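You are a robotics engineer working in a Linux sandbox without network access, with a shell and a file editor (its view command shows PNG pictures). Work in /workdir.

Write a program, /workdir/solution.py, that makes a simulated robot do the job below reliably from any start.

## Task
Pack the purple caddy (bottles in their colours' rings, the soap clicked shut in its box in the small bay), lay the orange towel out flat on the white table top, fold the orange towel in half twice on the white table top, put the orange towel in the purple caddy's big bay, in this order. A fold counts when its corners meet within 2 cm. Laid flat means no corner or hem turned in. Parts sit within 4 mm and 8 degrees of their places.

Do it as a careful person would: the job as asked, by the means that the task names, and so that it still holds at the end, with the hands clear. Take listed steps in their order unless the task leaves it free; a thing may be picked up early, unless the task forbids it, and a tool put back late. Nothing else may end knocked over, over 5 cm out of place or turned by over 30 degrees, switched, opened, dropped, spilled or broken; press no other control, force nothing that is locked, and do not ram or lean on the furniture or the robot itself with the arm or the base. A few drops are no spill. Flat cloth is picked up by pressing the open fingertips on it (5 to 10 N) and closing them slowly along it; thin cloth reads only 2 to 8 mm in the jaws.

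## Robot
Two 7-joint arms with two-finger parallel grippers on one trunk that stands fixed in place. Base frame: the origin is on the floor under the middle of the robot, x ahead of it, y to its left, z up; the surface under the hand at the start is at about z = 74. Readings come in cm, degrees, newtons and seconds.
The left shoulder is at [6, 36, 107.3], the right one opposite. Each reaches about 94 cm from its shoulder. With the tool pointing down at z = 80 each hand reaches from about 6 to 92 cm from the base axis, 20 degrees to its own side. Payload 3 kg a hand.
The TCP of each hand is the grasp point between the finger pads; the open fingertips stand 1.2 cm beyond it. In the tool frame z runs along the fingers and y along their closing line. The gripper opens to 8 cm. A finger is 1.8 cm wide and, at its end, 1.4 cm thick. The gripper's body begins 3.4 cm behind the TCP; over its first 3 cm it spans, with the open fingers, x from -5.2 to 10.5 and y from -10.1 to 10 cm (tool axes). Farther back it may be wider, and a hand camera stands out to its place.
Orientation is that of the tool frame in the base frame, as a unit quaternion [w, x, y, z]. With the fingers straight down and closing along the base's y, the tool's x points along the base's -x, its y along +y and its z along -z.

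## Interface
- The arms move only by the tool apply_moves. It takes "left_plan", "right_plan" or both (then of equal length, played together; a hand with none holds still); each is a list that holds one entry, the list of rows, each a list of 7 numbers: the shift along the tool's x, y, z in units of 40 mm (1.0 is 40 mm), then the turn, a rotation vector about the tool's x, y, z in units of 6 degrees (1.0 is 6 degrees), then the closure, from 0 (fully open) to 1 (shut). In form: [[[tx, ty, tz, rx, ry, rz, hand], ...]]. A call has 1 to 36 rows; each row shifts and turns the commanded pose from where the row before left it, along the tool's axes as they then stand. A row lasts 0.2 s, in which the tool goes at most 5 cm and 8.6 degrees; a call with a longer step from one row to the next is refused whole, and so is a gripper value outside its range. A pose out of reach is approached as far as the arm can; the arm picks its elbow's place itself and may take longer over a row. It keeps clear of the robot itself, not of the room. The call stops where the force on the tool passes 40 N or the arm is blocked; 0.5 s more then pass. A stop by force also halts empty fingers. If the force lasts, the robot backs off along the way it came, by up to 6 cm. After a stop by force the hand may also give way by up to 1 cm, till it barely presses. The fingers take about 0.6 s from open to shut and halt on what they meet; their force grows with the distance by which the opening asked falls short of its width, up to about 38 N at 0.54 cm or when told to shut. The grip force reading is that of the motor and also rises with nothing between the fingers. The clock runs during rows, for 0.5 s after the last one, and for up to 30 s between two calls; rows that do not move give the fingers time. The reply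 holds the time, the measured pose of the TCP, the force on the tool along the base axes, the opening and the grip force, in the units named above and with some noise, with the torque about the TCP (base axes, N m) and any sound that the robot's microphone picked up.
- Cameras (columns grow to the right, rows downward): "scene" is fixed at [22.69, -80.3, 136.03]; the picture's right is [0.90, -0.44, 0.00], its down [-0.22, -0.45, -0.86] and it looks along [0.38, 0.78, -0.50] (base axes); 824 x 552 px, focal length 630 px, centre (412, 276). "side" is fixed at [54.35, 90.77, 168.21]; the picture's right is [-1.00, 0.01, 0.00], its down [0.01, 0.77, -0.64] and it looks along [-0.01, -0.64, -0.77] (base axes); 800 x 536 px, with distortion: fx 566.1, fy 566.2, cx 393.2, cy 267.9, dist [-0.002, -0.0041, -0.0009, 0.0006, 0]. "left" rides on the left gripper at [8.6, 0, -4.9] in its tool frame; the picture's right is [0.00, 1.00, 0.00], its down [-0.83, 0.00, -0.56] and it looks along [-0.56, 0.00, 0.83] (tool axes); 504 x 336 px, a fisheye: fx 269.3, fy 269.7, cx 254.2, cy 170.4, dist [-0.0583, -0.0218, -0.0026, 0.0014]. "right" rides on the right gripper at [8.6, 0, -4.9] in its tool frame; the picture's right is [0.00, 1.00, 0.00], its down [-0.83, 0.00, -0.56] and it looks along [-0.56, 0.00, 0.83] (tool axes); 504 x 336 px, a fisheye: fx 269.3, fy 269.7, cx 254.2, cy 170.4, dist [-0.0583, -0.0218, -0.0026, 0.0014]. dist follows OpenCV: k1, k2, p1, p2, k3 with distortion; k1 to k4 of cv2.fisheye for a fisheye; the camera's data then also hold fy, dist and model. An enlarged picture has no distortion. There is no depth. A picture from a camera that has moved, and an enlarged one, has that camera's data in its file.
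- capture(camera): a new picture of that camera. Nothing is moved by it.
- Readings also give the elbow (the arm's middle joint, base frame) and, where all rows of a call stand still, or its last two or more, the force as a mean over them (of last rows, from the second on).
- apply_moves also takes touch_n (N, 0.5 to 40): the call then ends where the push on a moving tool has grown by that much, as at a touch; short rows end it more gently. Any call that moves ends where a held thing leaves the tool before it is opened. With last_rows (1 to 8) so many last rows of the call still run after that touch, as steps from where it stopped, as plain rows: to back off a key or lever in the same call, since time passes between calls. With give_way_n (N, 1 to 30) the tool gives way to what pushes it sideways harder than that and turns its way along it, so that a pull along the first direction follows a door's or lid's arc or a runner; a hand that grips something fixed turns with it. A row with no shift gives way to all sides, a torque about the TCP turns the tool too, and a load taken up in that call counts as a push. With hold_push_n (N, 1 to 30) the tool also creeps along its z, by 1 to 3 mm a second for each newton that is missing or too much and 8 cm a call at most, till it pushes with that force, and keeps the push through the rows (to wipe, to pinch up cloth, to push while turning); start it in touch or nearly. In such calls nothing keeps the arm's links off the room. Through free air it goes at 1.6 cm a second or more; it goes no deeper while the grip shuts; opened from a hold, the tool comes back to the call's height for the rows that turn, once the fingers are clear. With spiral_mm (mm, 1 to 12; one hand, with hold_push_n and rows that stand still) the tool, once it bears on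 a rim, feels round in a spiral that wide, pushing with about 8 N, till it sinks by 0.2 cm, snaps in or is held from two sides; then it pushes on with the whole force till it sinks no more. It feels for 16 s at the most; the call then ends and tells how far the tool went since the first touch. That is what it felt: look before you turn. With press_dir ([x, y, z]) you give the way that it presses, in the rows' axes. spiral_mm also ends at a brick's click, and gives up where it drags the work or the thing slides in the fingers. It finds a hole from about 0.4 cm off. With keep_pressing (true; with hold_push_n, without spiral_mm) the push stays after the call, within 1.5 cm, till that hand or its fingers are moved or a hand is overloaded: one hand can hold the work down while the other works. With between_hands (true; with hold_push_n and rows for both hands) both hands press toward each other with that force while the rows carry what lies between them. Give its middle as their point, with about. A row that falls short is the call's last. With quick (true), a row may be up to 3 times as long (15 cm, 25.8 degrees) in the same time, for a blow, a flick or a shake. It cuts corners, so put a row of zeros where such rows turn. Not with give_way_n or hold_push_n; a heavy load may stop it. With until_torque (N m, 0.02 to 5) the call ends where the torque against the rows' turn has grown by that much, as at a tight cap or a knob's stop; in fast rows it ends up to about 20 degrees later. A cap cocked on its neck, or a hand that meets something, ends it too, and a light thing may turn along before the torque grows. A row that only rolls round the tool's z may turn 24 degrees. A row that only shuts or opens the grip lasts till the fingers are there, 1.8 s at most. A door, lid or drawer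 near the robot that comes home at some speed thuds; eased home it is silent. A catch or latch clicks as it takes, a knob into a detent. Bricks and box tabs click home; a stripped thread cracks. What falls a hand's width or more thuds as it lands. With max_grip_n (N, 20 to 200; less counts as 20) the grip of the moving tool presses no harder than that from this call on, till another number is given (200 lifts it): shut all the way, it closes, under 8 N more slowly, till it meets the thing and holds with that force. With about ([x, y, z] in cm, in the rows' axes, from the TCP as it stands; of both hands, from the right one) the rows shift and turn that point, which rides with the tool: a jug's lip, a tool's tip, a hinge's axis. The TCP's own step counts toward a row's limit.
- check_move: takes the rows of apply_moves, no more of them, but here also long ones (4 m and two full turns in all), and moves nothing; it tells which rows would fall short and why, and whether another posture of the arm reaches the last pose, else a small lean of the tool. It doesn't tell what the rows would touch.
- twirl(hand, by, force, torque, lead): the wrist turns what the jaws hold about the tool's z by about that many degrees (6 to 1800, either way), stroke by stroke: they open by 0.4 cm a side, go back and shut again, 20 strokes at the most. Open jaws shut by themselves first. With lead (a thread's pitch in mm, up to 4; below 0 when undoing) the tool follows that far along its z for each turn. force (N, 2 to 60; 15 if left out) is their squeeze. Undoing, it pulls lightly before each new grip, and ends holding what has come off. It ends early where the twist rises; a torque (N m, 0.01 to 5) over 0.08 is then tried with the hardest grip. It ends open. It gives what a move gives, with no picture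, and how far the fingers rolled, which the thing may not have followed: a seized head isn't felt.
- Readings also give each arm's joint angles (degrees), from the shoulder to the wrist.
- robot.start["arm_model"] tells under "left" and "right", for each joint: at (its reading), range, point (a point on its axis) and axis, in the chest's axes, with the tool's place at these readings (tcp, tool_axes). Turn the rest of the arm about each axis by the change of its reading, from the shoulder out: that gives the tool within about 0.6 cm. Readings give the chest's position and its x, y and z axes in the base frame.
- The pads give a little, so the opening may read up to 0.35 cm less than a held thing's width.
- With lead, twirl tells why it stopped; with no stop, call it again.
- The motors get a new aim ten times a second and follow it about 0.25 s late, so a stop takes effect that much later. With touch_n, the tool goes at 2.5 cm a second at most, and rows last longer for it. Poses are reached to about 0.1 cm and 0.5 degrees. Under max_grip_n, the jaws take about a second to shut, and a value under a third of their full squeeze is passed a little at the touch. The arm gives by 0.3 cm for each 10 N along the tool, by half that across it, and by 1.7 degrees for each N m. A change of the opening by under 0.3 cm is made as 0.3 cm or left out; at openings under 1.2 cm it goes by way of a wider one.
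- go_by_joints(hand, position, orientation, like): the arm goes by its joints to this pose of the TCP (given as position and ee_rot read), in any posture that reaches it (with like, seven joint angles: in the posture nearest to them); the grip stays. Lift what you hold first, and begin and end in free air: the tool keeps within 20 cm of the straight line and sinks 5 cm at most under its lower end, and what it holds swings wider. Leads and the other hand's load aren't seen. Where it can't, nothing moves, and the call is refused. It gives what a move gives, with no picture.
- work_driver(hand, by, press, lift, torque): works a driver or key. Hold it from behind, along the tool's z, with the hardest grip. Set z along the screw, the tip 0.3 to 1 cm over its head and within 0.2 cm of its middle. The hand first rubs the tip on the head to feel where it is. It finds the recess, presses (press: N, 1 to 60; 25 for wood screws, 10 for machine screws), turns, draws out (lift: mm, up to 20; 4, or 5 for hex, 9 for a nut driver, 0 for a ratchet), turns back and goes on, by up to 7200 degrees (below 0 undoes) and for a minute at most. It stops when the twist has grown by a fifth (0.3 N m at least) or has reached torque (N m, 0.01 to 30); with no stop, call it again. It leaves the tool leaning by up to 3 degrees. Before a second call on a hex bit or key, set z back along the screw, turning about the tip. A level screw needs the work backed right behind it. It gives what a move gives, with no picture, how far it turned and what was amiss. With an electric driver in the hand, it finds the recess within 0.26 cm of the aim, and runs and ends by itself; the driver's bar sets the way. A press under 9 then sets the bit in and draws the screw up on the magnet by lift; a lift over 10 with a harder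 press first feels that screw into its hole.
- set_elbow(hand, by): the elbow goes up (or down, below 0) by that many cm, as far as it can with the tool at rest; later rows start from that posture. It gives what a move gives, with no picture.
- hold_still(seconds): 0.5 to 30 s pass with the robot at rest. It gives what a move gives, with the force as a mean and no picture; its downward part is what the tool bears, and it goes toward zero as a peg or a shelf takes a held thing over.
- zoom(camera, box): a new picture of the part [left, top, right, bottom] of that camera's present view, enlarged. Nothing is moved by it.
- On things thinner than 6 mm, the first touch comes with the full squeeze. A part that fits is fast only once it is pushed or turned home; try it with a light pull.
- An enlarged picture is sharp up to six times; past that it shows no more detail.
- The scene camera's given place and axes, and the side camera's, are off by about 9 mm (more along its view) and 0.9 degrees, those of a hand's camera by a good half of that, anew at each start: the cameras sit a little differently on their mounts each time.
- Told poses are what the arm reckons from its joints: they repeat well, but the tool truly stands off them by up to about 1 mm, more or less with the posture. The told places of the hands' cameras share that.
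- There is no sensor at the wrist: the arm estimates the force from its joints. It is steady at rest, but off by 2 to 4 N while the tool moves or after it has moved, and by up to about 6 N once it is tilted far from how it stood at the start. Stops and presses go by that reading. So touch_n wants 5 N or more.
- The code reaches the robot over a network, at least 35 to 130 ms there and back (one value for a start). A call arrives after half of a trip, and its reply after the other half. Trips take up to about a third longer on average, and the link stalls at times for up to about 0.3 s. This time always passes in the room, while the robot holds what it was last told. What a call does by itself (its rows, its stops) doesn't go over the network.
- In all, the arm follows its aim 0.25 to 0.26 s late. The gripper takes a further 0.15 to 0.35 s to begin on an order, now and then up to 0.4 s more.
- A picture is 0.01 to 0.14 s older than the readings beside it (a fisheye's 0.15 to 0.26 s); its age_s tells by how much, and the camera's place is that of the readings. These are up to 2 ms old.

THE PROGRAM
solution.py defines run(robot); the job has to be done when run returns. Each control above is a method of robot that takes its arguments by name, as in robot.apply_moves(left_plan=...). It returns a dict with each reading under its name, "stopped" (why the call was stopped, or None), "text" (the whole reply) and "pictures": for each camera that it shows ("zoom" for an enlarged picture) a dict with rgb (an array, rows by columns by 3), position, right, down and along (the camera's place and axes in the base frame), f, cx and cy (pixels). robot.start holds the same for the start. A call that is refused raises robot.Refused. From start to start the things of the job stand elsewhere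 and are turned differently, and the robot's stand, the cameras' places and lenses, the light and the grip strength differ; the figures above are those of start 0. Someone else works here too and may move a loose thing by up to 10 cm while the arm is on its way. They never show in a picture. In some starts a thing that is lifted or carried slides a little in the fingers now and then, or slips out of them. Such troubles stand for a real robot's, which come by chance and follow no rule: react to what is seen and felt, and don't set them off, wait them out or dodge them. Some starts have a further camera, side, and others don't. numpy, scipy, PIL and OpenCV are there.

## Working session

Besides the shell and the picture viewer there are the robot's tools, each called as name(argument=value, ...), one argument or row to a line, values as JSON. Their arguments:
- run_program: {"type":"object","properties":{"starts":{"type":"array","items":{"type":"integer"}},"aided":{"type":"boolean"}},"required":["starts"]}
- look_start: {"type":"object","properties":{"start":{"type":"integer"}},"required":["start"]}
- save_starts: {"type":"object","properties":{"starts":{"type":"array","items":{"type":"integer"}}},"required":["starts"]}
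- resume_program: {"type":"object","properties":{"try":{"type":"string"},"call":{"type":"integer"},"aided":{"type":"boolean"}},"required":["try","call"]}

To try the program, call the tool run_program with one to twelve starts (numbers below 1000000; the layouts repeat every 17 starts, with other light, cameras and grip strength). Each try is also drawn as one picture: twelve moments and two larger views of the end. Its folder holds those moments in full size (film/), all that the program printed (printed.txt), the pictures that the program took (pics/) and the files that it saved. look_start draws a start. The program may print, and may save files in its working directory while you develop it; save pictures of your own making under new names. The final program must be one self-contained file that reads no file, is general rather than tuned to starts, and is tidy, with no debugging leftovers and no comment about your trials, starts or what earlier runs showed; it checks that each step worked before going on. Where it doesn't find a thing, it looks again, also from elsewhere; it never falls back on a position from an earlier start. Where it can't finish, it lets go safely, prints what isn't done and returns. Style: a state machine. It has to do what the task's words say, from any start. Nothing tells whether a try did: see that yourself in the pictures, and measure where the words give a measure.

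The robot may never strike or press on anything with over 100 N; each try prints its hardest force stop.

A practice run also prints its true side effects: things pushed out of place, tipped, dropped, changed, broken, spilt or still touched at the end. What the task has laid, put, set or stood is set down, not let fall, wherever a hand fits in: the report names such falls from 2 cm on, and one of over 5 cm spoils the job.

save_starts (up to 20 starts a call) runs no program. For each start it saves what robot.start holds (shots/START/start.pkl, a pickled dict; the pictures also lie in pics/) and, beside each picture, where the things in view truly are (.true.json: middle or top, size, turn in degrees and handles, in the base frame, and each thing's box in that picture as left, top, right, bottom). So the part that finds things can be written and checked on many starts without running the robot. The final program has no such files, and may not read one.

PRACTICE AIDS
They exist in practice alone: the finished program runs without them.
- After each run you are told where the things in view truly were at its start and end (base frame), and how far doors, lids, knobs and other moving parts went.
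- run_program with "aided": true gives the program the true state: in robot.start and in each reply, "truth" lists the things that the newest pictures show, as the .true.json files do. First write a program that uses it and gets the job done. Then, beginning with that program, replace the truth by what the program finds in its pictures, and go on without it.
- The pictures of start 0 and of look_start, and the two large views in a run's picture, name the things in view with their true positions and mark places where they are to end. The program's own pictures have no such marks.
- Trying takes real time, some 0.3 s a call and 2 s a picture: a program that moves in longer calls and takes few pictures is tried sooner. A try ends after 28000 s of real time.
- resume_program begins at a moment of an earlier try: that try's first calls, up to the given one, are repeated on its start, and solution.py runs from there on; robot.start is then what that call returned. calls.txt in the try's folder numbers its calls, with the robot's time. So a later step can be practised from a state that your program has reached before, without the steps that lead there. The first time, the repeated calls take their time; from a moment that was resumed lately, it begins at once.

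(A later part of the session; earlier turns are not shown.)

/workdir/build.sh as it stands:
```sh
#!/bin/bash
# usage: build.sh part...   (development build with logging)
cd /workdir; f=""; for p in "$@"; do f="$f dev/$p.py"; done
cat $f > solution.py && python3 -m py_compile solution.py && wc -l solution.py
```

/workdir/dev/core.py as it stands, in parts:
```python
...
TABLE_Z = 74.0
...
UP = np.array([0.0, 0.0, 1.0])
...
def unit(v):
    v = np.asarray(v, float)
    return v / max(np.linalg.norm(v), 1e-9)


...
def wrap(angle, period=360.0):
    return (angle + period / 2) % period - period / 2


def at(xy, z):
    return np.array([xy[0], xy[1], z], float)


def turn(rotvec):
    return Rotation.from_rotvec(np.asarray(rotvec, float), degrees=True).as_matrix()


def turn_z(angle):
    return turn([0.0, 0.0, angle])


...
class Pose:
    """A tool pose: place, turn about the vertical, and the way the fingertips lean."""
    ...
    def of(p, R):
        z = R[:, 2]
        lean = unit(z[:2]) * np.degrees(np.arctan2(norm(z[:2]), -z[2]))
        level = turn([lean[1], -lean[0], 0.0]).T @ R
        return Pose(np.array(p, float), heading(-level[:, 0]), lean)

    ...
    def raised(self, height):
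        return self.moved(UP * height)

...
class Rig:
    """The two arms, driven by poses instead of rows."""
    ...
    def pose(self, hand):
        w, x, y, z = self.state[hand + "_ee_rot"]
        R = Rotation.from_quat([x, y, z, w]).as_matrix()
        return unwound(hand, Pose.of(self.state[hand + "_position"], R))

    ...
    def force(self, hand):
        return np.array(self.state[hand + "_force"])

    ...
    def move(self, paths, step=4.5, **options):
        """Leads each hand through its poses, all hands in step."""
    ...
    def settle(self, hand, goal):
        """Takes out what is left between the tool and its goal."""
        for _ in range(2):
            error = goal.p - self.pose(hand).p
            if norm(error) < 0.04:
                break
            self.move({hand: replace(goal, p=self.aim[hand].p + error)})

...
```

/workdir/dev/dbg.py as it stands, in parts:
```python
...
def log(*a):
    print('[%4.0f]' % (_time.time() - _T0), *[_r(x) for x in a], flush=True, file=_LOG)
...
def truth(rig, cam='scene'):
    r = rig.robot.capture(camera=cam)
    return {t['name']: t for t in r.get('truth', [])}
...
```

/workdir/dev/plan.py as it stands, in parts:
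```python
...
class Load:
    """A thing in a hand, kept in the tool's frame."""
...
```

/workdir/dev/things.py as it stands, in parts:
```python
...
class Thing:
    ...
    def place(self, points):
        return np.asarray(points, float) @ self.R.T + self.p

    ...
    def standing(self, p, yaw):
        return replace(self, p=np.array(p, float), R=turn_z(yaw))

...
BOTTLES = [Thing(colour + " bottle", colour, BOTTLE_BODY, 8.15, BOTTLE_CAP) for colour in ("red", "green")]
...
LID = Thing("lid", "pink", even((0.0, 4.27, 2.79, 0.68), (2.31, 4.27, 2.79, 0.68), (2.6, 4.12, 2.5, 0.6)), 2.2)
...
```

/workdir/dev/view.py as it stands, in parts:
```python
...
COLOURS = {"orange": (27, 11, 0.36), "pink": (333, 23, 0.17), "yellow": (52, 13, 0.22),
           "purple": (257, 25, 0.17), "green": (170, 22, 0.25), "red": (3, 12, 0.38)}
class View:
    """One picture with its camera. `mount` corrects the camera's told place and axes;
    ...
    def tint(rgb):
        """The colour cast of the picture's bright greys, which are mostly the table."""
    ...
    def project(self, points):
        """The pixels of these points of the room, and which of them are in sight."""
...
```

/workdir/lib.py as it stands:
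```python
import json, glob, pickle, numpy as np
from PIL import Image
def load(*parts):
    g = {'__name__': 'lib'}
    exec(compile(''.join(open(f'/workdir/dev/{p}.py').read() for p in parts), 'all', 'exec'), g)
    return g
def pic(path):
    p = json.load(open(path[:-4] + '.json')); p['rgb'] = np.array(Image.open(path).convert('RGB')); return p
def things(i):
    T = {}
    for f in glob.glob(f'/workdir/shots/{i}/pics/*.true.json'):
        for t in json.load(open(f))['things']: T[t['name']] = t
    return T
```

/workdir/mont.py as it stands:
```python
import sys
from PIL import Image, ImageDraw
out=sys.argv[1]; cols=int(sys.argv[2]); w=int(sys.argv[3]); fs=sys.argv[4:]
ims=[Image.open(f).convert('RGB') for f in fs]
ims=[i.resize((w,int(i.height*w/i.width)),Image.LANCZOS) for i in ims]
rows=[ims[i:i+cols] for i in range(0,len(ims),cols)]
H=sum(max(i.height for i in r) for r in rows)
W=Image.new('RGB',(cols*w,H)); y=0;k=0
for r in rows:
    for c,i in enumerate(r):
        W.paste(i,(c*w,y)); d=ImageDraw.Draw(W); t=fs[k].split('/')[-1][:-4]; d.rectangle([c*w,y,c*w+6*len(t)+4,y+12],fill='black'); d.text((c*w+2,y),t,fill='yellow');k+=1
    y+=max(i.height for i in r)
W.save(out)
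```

```bash
cd /workdir && ls runs/025_start6/pics | head -8 && cat > dev/x_run2.py <<'E'

def run(robot):
    rig = Rig(robot); h='left'
    rig.opening[h] = 0.
    base = rig.pose(h)
    load = Load.of(LID.standing(base.p - UP*2.16, base.yaw), Pose(base.p, base.yaw))
    sv = View(robot.capture(camera='scene')['pictures']['scene'])
    def show(tag):
        T = truth(rig, h); q = rig.pose(h); l = load.at(q)
        c = sv.project(np.array([67.3, 24., 77.8]))[0]
        robot.zoom(camera='scene', box=[int(c[0]-45), int(c[1]-30), int(c[0]+45), int(c[1]+30)])
        log(tag, 'A', goal.R.T @ (l.place(s*corner) - goal.place(corner)), 'z', q.p[2], 'F', rig.force(h), 'lid', T['soap box lid']['centre'], T['soap box lid']['yaw'], T['soap box lid']['tilt'], 'box', T['soap box']['centre'], T['soap box']['yaw'], T['soap box']['tilt'], T.get('soap bar', {}).get('centre'), rig.sounds)
        return T['soap box']
    box = truth(rig, h)['soap box']
    corner = np.array([4.1, 2.5, 0.0])
    for k, (s, ex, ey, eyaw, ez) in enumerate([(-1,-.12,.12,-1.5,0)]):
        yaw = base.yaw + wrap(box['yaw'] - base.yaw, 180.) + eyaw + 180*(s<0)
        goal = LID.standing(at(np.array(box['centre'][:2]) + [ex, ey], TABLE_Z + 3.2 + ez), yaw)
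        def tilted(dx, dy, dz, rise):
            R = goal.R @ turn(np.degrees([-rise / 5.0, rise / 8.2, 0.0]))
            p = goal.place(corner + [dx, dy, dz]) - R @ corner
            Rt = R @ turn_z(180*(s<0)) @ load.thing.R.T
            return Pose.of(p - Rt @ load.thing.p, Rt)
        q = tilted(.3, .3, 1.3, .55)
        rig.move({h: q}); rig.settle(h, q)
        for a in [(.3,.3,.1,.55), (-.35,.3,.1,.55), (-.35,-.4,.1,.55), (-.55,-.4,.1,.45), (-.55,-.7,.1,.35), (-.75,-.7,.1,.3), (-.75,-.95,.1,.2), (-.85,-1.05,.1,.0)]:
            s1 = rig.move({h: tilted(*a)}, 0.25)
            show(f'{a}')
E
./build.sh core view things plan dbg x_run2
```

```text
000_left.json
000_left.png
000_right.json
000_right.png
000_scene.json
000_scene.png
000_side.json
000_side.png
798 solution.py
```

resume_program(
  try="025_start6",
  call=147,
  aided=true,
)

```text
start 6: the program ran to its end; ended at 258 s after 29 calls; force stops 0; side effects: bc lid is still touched; picture: runs/032_start6/film.png
truly, at the start (base frame, cm): soap box middle [67.6, 23.7, 75.8], turned -76.0 degrees; soap bar middle [82.2, 33.5, 75.7], turned -1.0 degrees; shampoo bottle middle [75.3, 25.9, 79.5], turned 147.0 degrees; rinse bottle middle [52.7, 39.6, 79.5], turned -130.0 degrees; soap box lid middle [58.0, 23.7, 75.3], turned -180.0 degrees; orange towel middle [62.5, 0.9, 76.4], its own corners [[56.3, 12.2, 75.8], [63.2, 1.4, 74.3], [71.8, -10.8, 74.4], [57.4, 8.7, 78.6]], 24% lying open; white table top top [78.5, 2.5, 74.0], turned -90.0 degrees; purple caddy's big bay top [71.4, -30.0, 74.5], turned -90.0 degrees; bath caddy middle [68.0, -30.0, 76.9], turned -90.0 degrees
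truly, at the end (base frame, cm): soap box middle [68.9, 23.3, 75.8], turned -77.0 degrees; shampoo bottle middle [51.4, -31.8, 80.0], turned 135.0 degrees; rinse bottle middle [51.6, -38.2, 80.0], turned 152.0 degrees; soap box lid middle [68.9, 23.3, 78.6], turned 103.0 degrees; orange towel middle [62.5, 0.9, 76.4], its own corners [[56.3, 12.2, 75.8], [63.2, 1.4, 74.3], [71.8, -10.8, 74.4], [57.4, 8.7, 78.6]], 24% lying open; white table top top [78.5, 2.5, 74.0], turned -90.0 degrees; purple caddy's big bay top [71.4, -30.0, 74.5], turned -90.0 degrees
```

```bash
cd /workdir && cat runs/032_start6/log.txt | cut -c1-420; python3 mont.py /tmp/m.png 4 400 $(ls runs/032_start6/pics/*zoom*.png | tail -8) $(ls runs/032_start6/pics/*left*.png | tail -8)
```

```text
[   9] (0.3, 0.3, 0.1, 0.55) A [0.31, 0.3, 0.11] z 80.0 F [0.6, -0.4, -1.5] lid [67.1, 24.2, 79.1] 102.0 7 box [67.8, 23.8, 75.8] -76.0 0 [67.7, 23.8, 76.9] 
[  11] (-0.35, 0.3, 0.1, 0.55) A [-0.35, 0.22, 0.07] z 79.96 F [0.9, 0.2, -0.5] lid [67.4, 23.6, 79.1] 102.0 7 box [67.9, 23.6, 75.8] -76.0 0 [67.8, 23.7, 76.9] 
[  14] (-0.35, -0.4, 0.1, 0.55) A [-0.3, -0.44, 0.25] z 80.13 F [-0.8, 0.3, 2.4] lid [68.0, 23.8, 79.3] 102.0 7 box [68.1, 23.7, 75.8] -78.0 0 [68.0, 23.7, 76.9] 
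[  17] (-0.55, -0.4, 0.1, 0.45) A [-0.55, -0.41, 0.06] z 79.87 F [1.5, 0.8, 0.5] lid [68.1, 23.5, 79.0] 102.0 6 box [68.2, 23.5, 75.8] -77.0 0 [68.1, 23.5, 76.9] 
[  20] (-0.55, -0.7, 0.1, 0.35) A [-0.57, -0.73, 0.11] z 79.82 F [0.0, 0.2, 0.8] lid [68.4, 23.5, 79.0] 103.0 5 box [68.5, 23.5, 75.8] -77.0 0 [68.4, 23.6, 76.9] 
[  23] (-0.75, -0.7, 0.1, 0.3) A [-0.77, -0.74, 0.17] z 79.83 F [0.0, 1.5, -0.3] lid [68.5, 23.3, 79.0] 103.0 4 box [68.5, 23.3, 75.8] -77.0 0 [68.4, 23.4, 76.9] 
[  25] (-0.75, -0.95, 0.1, 0.2) A [-0.76, -0.99, 0.12] z 79.67 F [-1.1, 0.8, -0.1] lid [68.7, 23.4, 78.8] 103.0 3 box [68.7, 23.4, 75.8] -77.0 0 [68.6, 23.4, 76.9] 
[  27] (-0.85, -1.05, 0.1, 0.0) A [-0.83, -1.05, 0.11] z 79.47 F [-0.2, 1.4, 0.6] lid [68.9, 23.3, 78.6] 103.0 0 box [68.9, 23.3, 75.8] -77.0 0 [68.7, 23.4, 76.9] 
```

View /tmp/m.png

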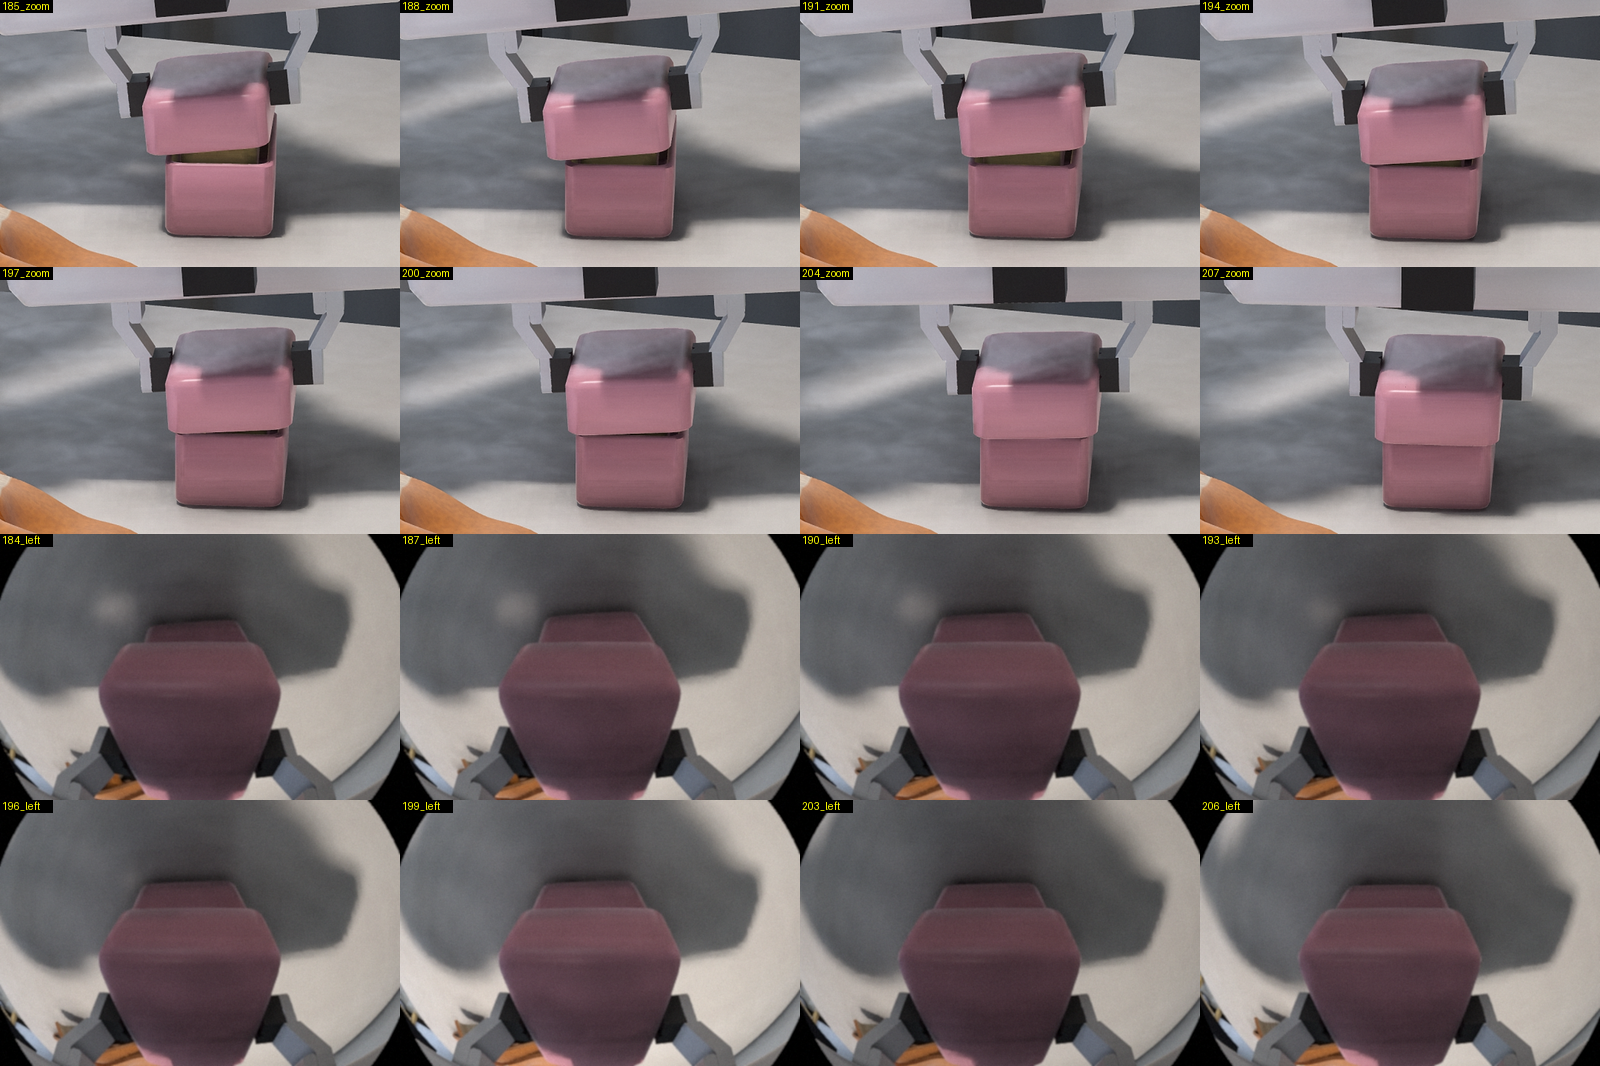

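```bash
cd /workdir && cat > dev/x_run2.py <<'E'

def run(robot):
    rig = Rig(robot); h='left'
    rig.opening[h] = 0.
    base = rig.pose(h)
    load = Load.of(LID.standing(base.p - UP*2.16 + [-.1,-.03,0], base.yaw), Pose(base.p, base.yaw))
    def show(tag):
        T = truth(rig, h); q = rig.pose(h)
        log(tag, 'z', q.p[2], 'F', rig.force(h), 'lid', T['soap box lid']['centre'], T['soap box lid']['yaw'], T['soap box lid']['tilt'], 'box', T['soap box']['centre'], T['soap box']['yaw'], T['soap box']['tilt'], T.get('soap bar', {}).get('centre'), rig.sounds)
        return T['soap box']
    box = show('start')
    corner = np.array([4.1, 2.5, 0.0])
    for k, (ex, ey, eyaw, ez) in enumerate([(.12,.12,-1.5,0),(-.12,.12,-1.5,0),(-.12,-.12,-1.5,0),(.12,-.12,-1.5,0),(.12,-.12,1.5,0),(.12,.12,1.5,0),(.1,.1,1.,.12),(.1,-.1,-1.,-.12),(0,.1,-2,-.1),(0,0,-2,.1),(.2,0,0,0),(.2,0,0,0),(0,.2,0,0),(0,.2,0,0)]):
        s = 1 if k % 2 == 0 else -1
        yaw = base.yaw + wrap(box['yaw'] - base.yaw, 180.) + eyaw + 180*(s<0)
        goal = LID.standing(at(np.array(box['centre'][:2]) + [ex, ey], TABLE_Z + 3.2 + ez), yaw)
        def tilted(dx, dy, dz, rise):
            R = goal.R @ turn(np.degrees([-rise / 5.0, rise / 8.2, 0.0]))
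            p = goal.place(corner + [dx, dy, dz]) - R @ corner
            Rt = R @ turn_z(180*(s<0)) @ load.thing.R.T
            return Pose.of(p - Rt @ load.thing.p, Rt)
        q = tilted(.3, .3, 1.3, .55)
        rig.move({h: q}); rig.settle(h, q)
        path = [tilted(*a) for a in [(.3,.3,.1,.55), (.3,.3,.1,.55), (-.35,.3,.1,.55), (-.35,-.4,.1,.55), (-.55,-.4,.1,.45), (-.55,-.7,.1,.35), (-.75,-.7,.1,.3), (-.75,-.95,.1,.2), (-.85,-1.05,.1,.0)]]
        s1 = rig.move({h: path}, 0.12, touch_n=16.)
        s2 = rig.move({h: rig.aim[h].raised(-0.8)}, 0.2, touch_n=6.)
        show(f'{ex} {ey} {eyaw} {ez} {s1 and s1[:20]}')
        rig.move({h: Pose(at(rig.aim[h].p, base.p[2]+.6), rig.aim[h].yaw)})
        box = truth(rig, h)['soap box']
E
./build.sh core view things plan dbg x_run2
```

```text
799 solution.py
```

resume_program(
  try="025_start6",
  call=147,
  aided=true,
)

```text
start 6: the program ran to its end; ended at 433 s after 124 calls; force stops 0; side effects: bc lid is still touched; picture: runs/033_start6/film.png
truly, at the start (base frame, cm): soap box middle [67.6, 23.7, 75.8], turned -76.0 degrees; soap bar middle [82.2, 33.5, 75.7], turned -1.0 degrees; shampoo bottle middle [75.3, 25.9, 79.5], turned 147.0 degrees; rinse bottle middle [52.7, 39.6, 79.5], turned -130.0 degrees; soap box lid middle [58.0, 23.7, 75.3], turned -180.0 degrees; orange towel middle [62.5, 0.9, 76.4], its own corners [[56.3, 12.2, 75.8], [63.2, 1.4, 74.3], [71.8, -10.8, 74.4], [57.4, 8.7, 78.6]], 24% lying open; white table top top [78.5, 2.5, 74.0], turned -90.0 degrees; purple caddy's big bay top [71.4, -30.0, 74.5], turned -90.0 degrees; bath caddy middle [68.0, -30.0, 76.9], turned -90.0 degrees
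truly, at the end (base frame, cm): soap box middle [70.9, 24.0, 75.8], turned -82.0 degrees; soap bar middle [70.4, 24.5, 76.9], turned -82.0 degrees; shampoo bottle middle [51.4, -31.8, 80.0], turned 135.0 degrees; rinse bottle middle [51.6, -38.2, 80.0], turned 152.0 degrees; soap box lid middle [70.9, 24.0, 80.0], turned 98.0 degrees; orange towel middle [62.5, 0.9, 76.4], its own corners [[56.3, 12.2, 75.8], [63.2, 1.4, 74.3], [71.8, -10.8, 74.4], [57.4, 8.7, 78.6]], 24% lying open; white table top top [78.5, 2.5, 74.0], turned -90.0 degrees; purple caddy's big bay top [71.4, -30.0, 74.5], turned -90.0 degrees
```

```bash
cd /workdir && cat runs/033_start6/log.txt | cut -c1-420
```

```text
[   1] start z 80.31 F [0.3, 0.4, -0.2] lid [67.7, 23.9, 79.4] 105.0 0 box [67.8, 23.8, 75.8] -76.0 0 [67.7, 23.8, 76.9] 
[  13] 0.12 0.12 -1.5 0 None z 79.72 F [-0.4, -0.2, 2.5] lid [66.9, 24.6, 78.9] 103.0 1 box [67.3, 24.2, 75.8] -77.0 0 [67.2, 24.6, 76.9] 
[  33] -0.12 0.12 -1.5 0 None z 79.39 F [-1.0, -0.8, 1.2] lid [68.5, 23.6, 78.6] 101.0 1 box [68.4, 23.6, 75.8] -78.0 0 [68.3, 24.0, 76.9] 
[  52] -0.12 -0.12 -1.5 0 None z 79.86 F [0.0, 0.9, 2.0] lid [67.2, 24.2, 79.0] 100.0 2 box [67.2, 24.3, 75.8] -79.0 0 [67.1, 24.6, 76.9] 
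[  67] 0.12 -0.12 -1.5 0 None z 79.41 F [-0.1, 0.4, 3.0] lid [68.7, 23.5, 78.6] 100.0 2 box [68.6, 23.6, 75.8] -80.0 0 [68.4, 23.9, 76.9] 
[  86] 0.12 -0.12 1.5 0 None z 79.33 F [-1.6, 1.5, 1.6] lid [67.6, 24.2, 78.5] 102.0 1 box [67.6, 24.3, 75.8] -79.0 0 [67.2, 24.7, 76.9] 
[ 102] 0.12 0.12 1.5 0 None z 79.35 F [-0.8, 1.2, 0.4] lid [69.0, 23.7, 78.5] 104.0 0 box [68.9, 23.7, 75.8] -76.0 0 [68.6, 24.1, 76.9] 
[ 117] 0.1 0.1 1.0 0.12 None z 79.67 F [0.2, -0.1, 1.8] lid [67.8, 24.3, 78.9] 105.0 0 box [68.1, 24.3, 75.8] -76.0 0 [67.6, 24.6, 76.9] 
[ 130] 0.1 -0.1 -1.0 -0.12 None z 79.35 F [-1.8, 0.4, 2.9] lid [69.6, 23.7, 78.5] 103.0 1 box [69.5, 23.7, 75.8] -77.0 0 [69.0, 24.1, 76.9] 
[ 143] 0 0.1 -2 -0.1 stopped in row 36 (l z 80.09 F [-0.8, 0.0, -0.6] lid [69.1, 24.3, 79.3] 101.0 4 box [68.6, 24.4, 75.8] -77.0 0 [68.4, 24.7, 76.9] 
[ 156] 0 0 -2 0.1 None z 79.28 F [-1.4, 0.3, 1.3] lid [69.9, 23.7, 78.5] 101.0 0 box [69.8, 23.7, 75.8] -79.0 0 [69.5, 24.1, 76.9] 
[ 179] 0.2 0 0 0 None z 79.67 F [-0.7, 1.9, 2.0] lid [68.9, 24.5, 78.9] 101.0 0 box [69.1, 24.5, 75.8] -79.0 0 [68.7, 24.9, 76.9] 
[ 193] 0.2 0 0 0 None z 79.34 F [-1.7, 0.5, 2.8] lid [70.6, 23.8, 78.6] 101.0 1 box [70.5, 23.8, 75.8] -79.0 0 [70.1, 24.2, 76.9] 
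[ 209] 0 0.2 0 0 None z 79.67 F [-0.8, 1.3, 1.2] lid [69.4, 24.6, 78.9] 101.0 0 box [69.6, 24.5, 75.8] -82.0 0 [69.1, 25.0, 76.9] 
[ 222] 0 0.2 0 0 None z 79.33 F [-0.8, 1.3, 1.2] lid [70.9, 24.0, 78.5] 98.0 1 box [70.9, 24.0, 75.8] -82.0 0 [70.4, 24.5, 76.9] 
```

```bash
cd /workdir && python3 - <<'E'
s=open('dev/x_run2.py').read()
s=s.replace("[-.1,-.03,0]","[-.05,-.02,0]")
s=s.replace("tilted(.3, .3, 1.3, .55)","tilted(.3, .3, 1.3, 1.0)")
s=s.replace("[(.3,.3,.1,.55), (.3,.3,.1,.55), (-.35,.3,.1,.55), (-.35,-.4,.1,.55), (-.55,-.4,.1,.45), (-.55,-.7,.1,.35), (-.75,-.7,.1,.3), (-.75,-.95,.1,.2), (-.85,-1.05,.1,.0)]",
 "[(.3,.3,.0,1.), (.3,.3,.0,1.), (0.05,0.05,.0,.95), (0.,0.,.05,.6), (-.4,0,.05,.55), (-.4,-.4,.05,.55), (-.6,-.4,.05,.45), (-.6,-.7,.05,.4), (-.8,-.7,.05,.3), (-.8,-.95,.05,.2), (-.9,-1.05,.1,.0)]")
s=s.replace("path}, 0.12,","path}, 0.17,")
open('dev/x_run2.py','w').write(s)
E
./build.sh core view things plan dbg x_run2
```

```text
799 solution.py
```

resume_program(
  try="025_start6",
  call=147,
  aided=true,
)

```text
start 6: the program ran to its end; ended at 405 s after 110 calls; force stops 0; side effects: bc lid is still touched; picture: runs/034_start6/film.png
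truly, at the start (base frame, cm): soap box middle [67.6, 23.7, 75.8], turned -76.0 degrees; soap bar middle [82.2, 33.5, 75.7], turned -1.0 degrees; shampoo bottle middle [75.3, 25.9, 79.5], turned 147.0 degrees; rinse bottle middle [52.7, 39.6, 79.5], turned -130.0 degrees; soap box lid middle [58.0, 23.7, 75.3], turned -180.0 degrees; orange towel middle [62.5, 0.9, 76.4], its own corners [[56.3, 12.2, 75.8], [63.2, 1.4, 74.3], [71.8, -10.8, 74.4], [57.4, 8.7, 78.6]], 24% lying open; white table top top [78.5, 2.5, 74.0], turned -90.0 degrees; purple caddy's big bay top [71.4, -30.0, 74.5], turned -90.0 degrees; bath caddy middle [68.0, -30.0, 76.9], turned -90.0 degrees
truly, at the end (base frame, cm): soap box middle [68.6, 24.0, 75.8], turned -82.0 degrees; soap bar middle [68.6, 23.9, 76.9], turned -81.0 degrees; shampoo bottle middle [51.4, -31.8, 80.0], turned 135.0 degrees; rinse bottle middle [51.6, -38.2, 80.0], turned 152.0 degrees; soap box lid middle [68.6, 24.0, 80.0], turned 98.0 degrees; orange towel middle [62.5, 0.9, 76.4], its own corners [[56.3, 12.2, 75.8], [63.2, 1.4, 74.3], [71.8, -10.8, 74.4], [57.4, 8.7, 78.6]], 24% lying open; white table top top [78.5, 2.5, 74.0], turned -90.0 degrees; purple caddy's big bay top [71.4, -30.0, 74.5], turned -90.0 degrees
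```

```bash
cd /workdir && cat runs/034_start6/log.txt | cut -c1-420
```

```text
[   1] start z 80.31 F [0.3, 0.4, -0.2] lid [67.7, 23.9, 79.4] 105.0 0 box [67.8, 23.8, 75.8] -76.0 0 [67.7, 23.8, 76.9] 
[  12] 0.12 0.12 -1.5 0 None z 79.36 F [0.3, 0.5, 1.3] lid [66.8, 24.6, 78.5] 103.0 0 box [66.8, 24.6, 75.8] -77.0 0 [66.7, 24.6, 76.9] 
[  24] -0.12 0.12 -1.5 0 None z 79.41 F [-0.2, 0.9, 0.0] lid [68.0, 24.1, 78.5] 102.0 0 box [68.0, 24.1, 75.8] -78.0 0 [67.9, 24.1, 76.9] 
[  38] -0.12 -0.12 -1.5 0 None z 79.4 F [-0.2, 0.5, 2.4] lid [66.6, 24.6, 78.5] 100.0 0 box [66.6, 24.6, 75.8] -80.0 0 [66.6, 24.6, 76.9] 
[  50] 0.12 -0.12 -1.5 0 None z 79.4 F [-0.9, -0.4, -0.2] lid [67.8, 23.9, 78.5] 99.0 0 box [67.8, 23.9, 75.8] -81.0 0 [67.7, 23.9, 76.9] 
[  64] 0.12 -0.12 1.5 0 None z 79.38 F [0.6, 0.2, 0.2] lid [66.8, 24.5, 78.5] 101.0 0 box [66.8, 24.4, 75.8] -79.0 0 [66.8, 24.5, 76.9] 
[  76] 0.12 0.12 1.5 0 None z 79.41 F [-0.9, 1.1, 0.6] lid [68.0, 23.8, 78.5] 103.0 0 box [68.0, 23.8, 75.8] -78.0 0 [68.0, 23.8, 76.9] 
[  88] 0.1 0.1 1.0 0.12 None z 79.43 F [-0.7, -0.9, 0.5] lid [66.9, 24.6, 78.5] 103.0 0 box [66.9, 24.6, 75.8] -77.0 0 [66.9, 24.6, 76.9] 
[  99] 0.1 -0.1 -1.0 -0.12 None z 79.38 F [-0.1, 0.8, 1.8] lid [68.3, 23.8, 78.5] 102.0 0 box [68.3, 23.8, 75.8] -78.0 0 [68.3, 23.8, 76.9] 
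[ 111] 0 0.1 -2 -0.1 None z 79.42 F [0.5, -0.2, 2.1] lid [67.2, 24.7, 78.5] 100.0 0 box [67.2, 24.6, 75.8] -80.0 0 [67.2, 24.6, 76.9] 
[ 122] 0 0 -2 0.1 None z 79.42 F [-0.8, -0.5, 0.8] lid [68.3, 23.8, 78.5] 98.0 0 box [68.3, 23.8, 75.8] -82.0 0 [68.3, 23.8, 76.9] 
[ 134] 0.2 0 0 0 None z 79.41 F [-0.1, 1.0, -0.5] lid [67.3, 24.5, 78.5] 98.0 0 box [67.3, 24.5, 75.8] -82.0 0 [67.3, 24.5, 76.9] 
[ 145] 0.2 0 0 0 None z 79.4 F [-0.7, 0.5, 1.7] lid [68.7, 23.7, 78.5] 98.0 0 box [68.6, 23.7, 75.8] -82.0 0 [68.6, 23.7, 76.9] 
[ 156] 0 0.2 0 0 None z 79.41 F [0.1, 0.7, -0.1] lid [67.5, 24.6, 78.5] 98.0 0 box [67.5, 24.6, 75.8] -82.0 0 [67.5, 24.5, 76.9] 
[ 168] 0 0.2 0 0 None z 79.41 F [0.0, 0.9, 1.9] lid [68.7, 24.0, 78.5] 98.0 0 box [68.6, 24.0, 75.8] -82.0 0 [68.6, 23.9, 76.9] 
```

```bash
cd /workdir
grep -h "error soap box\|found pink" runs/025_start2/log.txt | cut -c1-200; grep -l . runs/025_start2/pics/*.true.json 2>/dev/null | head -3; python3 mont.py /tmp/m.png 3 520 runs/025_start2/pics/{045_left,053_right,077_right,081_right,089_right,093_right}.png
```

```text
[  17]   found pink [[[52.42, 34.77, 74.0], 167.88, 0.32], [[63.8, 23.64, 74.0], 85.62, 0.07]]
[  58]    error soap box survey [0.1, -0.18, 0.0] yaw -0.3 true tilt 0 at [51.4, 34.9, 75.8]
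```

View /tmp/m.png

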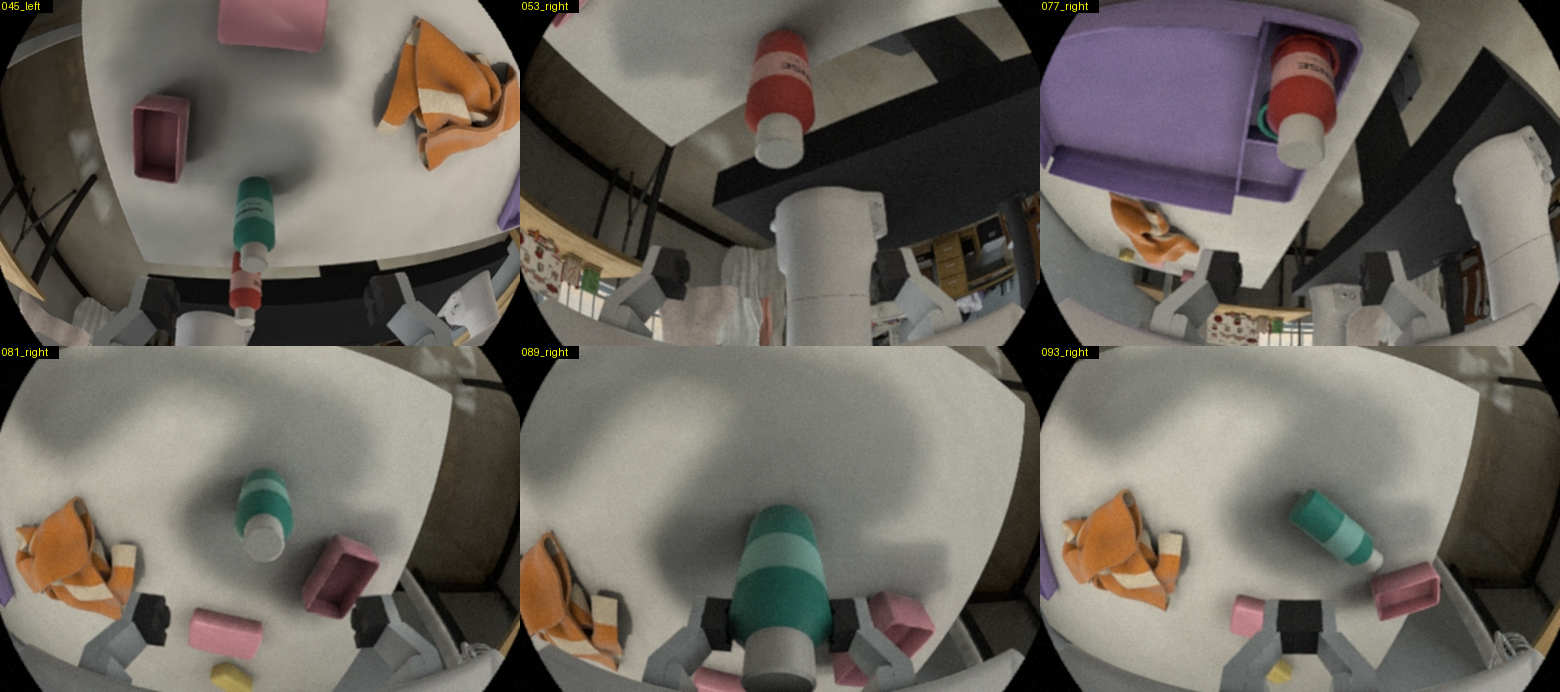

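```bash
cd /workdir && cat > /tmp/t7.py <<'E'
import sys; sys.path.insert(0,'/workdir')
from lib import *
import cv2
g=load('core','view','things'); globals().update({k:v for k,v in g.items() if k[0]!='_'})
def prof(f,b):
    v=View(pic(f)); out=[]
    for h in np.arange(0.25,11,0.5):
        c=b.place(UP*h); a=b.R[:,2]; t=v.p-c; t=unit(t-a*(t@a))
        px,seen=v.project(c+t*(1.97 if h<8.3 else 1.15)); r=v.rgb[int(px[1]),int(px[0])]
        out.append(int(100*np.ptp(r)/r.max()))
    print(out)
prof('runs/025_start2/pics/045_left.png',BOTTLES[1].standing([43.6,25.5,74],0))
prof('runs/025_start2/pics/081_right.png',BOTTLES[1].standing([43.6,25.5,74],0))
prof('runs/025_start2/pics/077_right.png',BOTTLES[0].standing([36.8,-43.1,74.5],0))
E
python3 /tmp/t7.py; grep -n "soap" runs/025_start10/log.txt | cut -c1-170 | head -20; ls runs/025_start10/pics/*.png | tail -12
```

```text
[6, 5, 5, 14, 42, 47, 48, 49, 50, 50, 39, 25, 26, 23, 23, 26, 50, 55, 56, 57, 32, 1]
[6, 8, 20, 27, 34, 36, 38, 38, 33, 26, 26, 25, 27, 33, 46, 54, 54, 58, 16, 2, 2, 2]
[26, 26, 46, 78, 68, 82, 77, 71, 71, 34, 28, 26, 28, 27, 51, 69, 65, 67, 44, 7, 6, 6]
13:[  73]    error soap box survey [0.08, 0.04, 0.0] yaw 0.18 true tilt 0 at [36.3, 16.4, 75.8]
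15:[  73]    error soap survey [0.1, 0.04, 0.0] yaw 0.34 true tilt 0 at [48.9, 10.4, 75.7]
42:[ 152] take soap right pitch 0.0 score 5.39 [49.0, 10.44, 77.25] 60.34 -> [36.38, 16.44, 78.45] 89.18
43:[ 157]    follow soap whole 1.0 misfit 0.11 moved [-0.18, -0.08, 0.0]
44:[ 157]    error soap before the grip [-0.08, -0.04, 0.0] yaw 0.88 true tilt 0 at [48.9, 10.4, 75.7]
46:[ 163]    error soap load as known [-0.08, -0.04, 0.0] yaw 0.88 true tilt 0 at [48.9, 10.4, 75.7]
48:[ 170]    error soap load as known [-0.08, -0.11, -0.07] yaw 1.08 true tilt 0 at [36.8, 19.1, 89.5]
50:[ 170]    error soap load after SLIDE [-0.07, -1.9, 3.01] yaw 1.08 true tilt 0 at [36.8, 19.1, 89.5]
51:[ 170]    follow soap box whole 1.0 misfit 0.1 moved [-0.13, -0.04, 0.0]
52:[ 170]    error soap box as target [-0.05, -0.0, 0.0] yaw -0.25 true tilt 0 at [36.3, 16.4, 75.8]
54:[ 176] {'soap box': ([36.3, 17.2, 76.7], 15, 89.0), 'soap bar': ([36.7, 18.8, 78.7], 11, -91.0), 'shampoo bottle': ([31.6, -51.8, 80.0], 0, -126.0), 'rinse bottle': ([
55:[ 177] {'soap box': ([36.3, 17.2, 76.7], 15, 89.0), 'soap bar': ([36.8, 18.8, 78.7], 11, -91.0), 'shampoo bottle': ([31.6, -51.8, 80.0], 0, -126.0), 'rinse bottle': ([
56:[ 177] {'soap box': ([36.3, 17.2, 76.7], 15, 89.0), 'soap bar': ([36.8, 18.8, 78.7], 11, -91.0), 'shampoo bottle': ([31.6, -51.8, 80.0], 0, -126.0), 'rinse bottle': ([
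runs/025_start10/pics/069_right.png
runs/025_start10/pics/079_right.png
runs/025_start10/pics/083_right.png
runs/025_start10/pics/091_right.png
runs/025_start10/pics/096_right.png
runs/025_start10/pics/106_right.png
runs/025_start10/pics/110_right.png
runs/025_start10/pics/117_right.png
runs/025_start10/pics/122_right.png
runs/025_start10/pics/125_left.png
runs/025_start10/pics/126_right.png
runs/025_start10/pics/127_scene.png
```

```bash
cd /workdir && cat > /tmp/t8.py <<'E'
import sys; sys.path.insert(0,'/workdir')
from lib import *
import cv2
g=load('core','view','things'); globals().update({k:v for k,v in g.items() if k[0]!='_'})
rows=[]
for f in ['runs/025_start10/pics/110_right.png','runs/025_start10/pics/122_right.png']:
    p=pic(f); v=View(p); print(View.tint(p['rgb']))
    hsv=cv2.cvtColor(v.rgb,cv2.COLOR_RGB2HSV)
    m=np.zeros_like(p['rgb'])
    for c,col in (('yellow',(255,255,0)),('pink',(255,0,200)),('orange',(255,120,0))):
        a,b,s=COLOURS[c]; m[(abs(wrap(hsv[...,0]-a))<b)&(hsv[...,1]>s)&(hsv[...,2]>15)]=col
    rows.append(np.hstack([p['rgb'],v.rgb.clip(0,255).astype(np.uint8),m]))
Image.fromarray(np.vstack(rows)).save('/tmp/m.png')
E
python3 /tmp/t8.py
```

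```text
[1.04227941 1.02244898 0.93497758]
[1.04411765 1.02197802 0.93319415]
```

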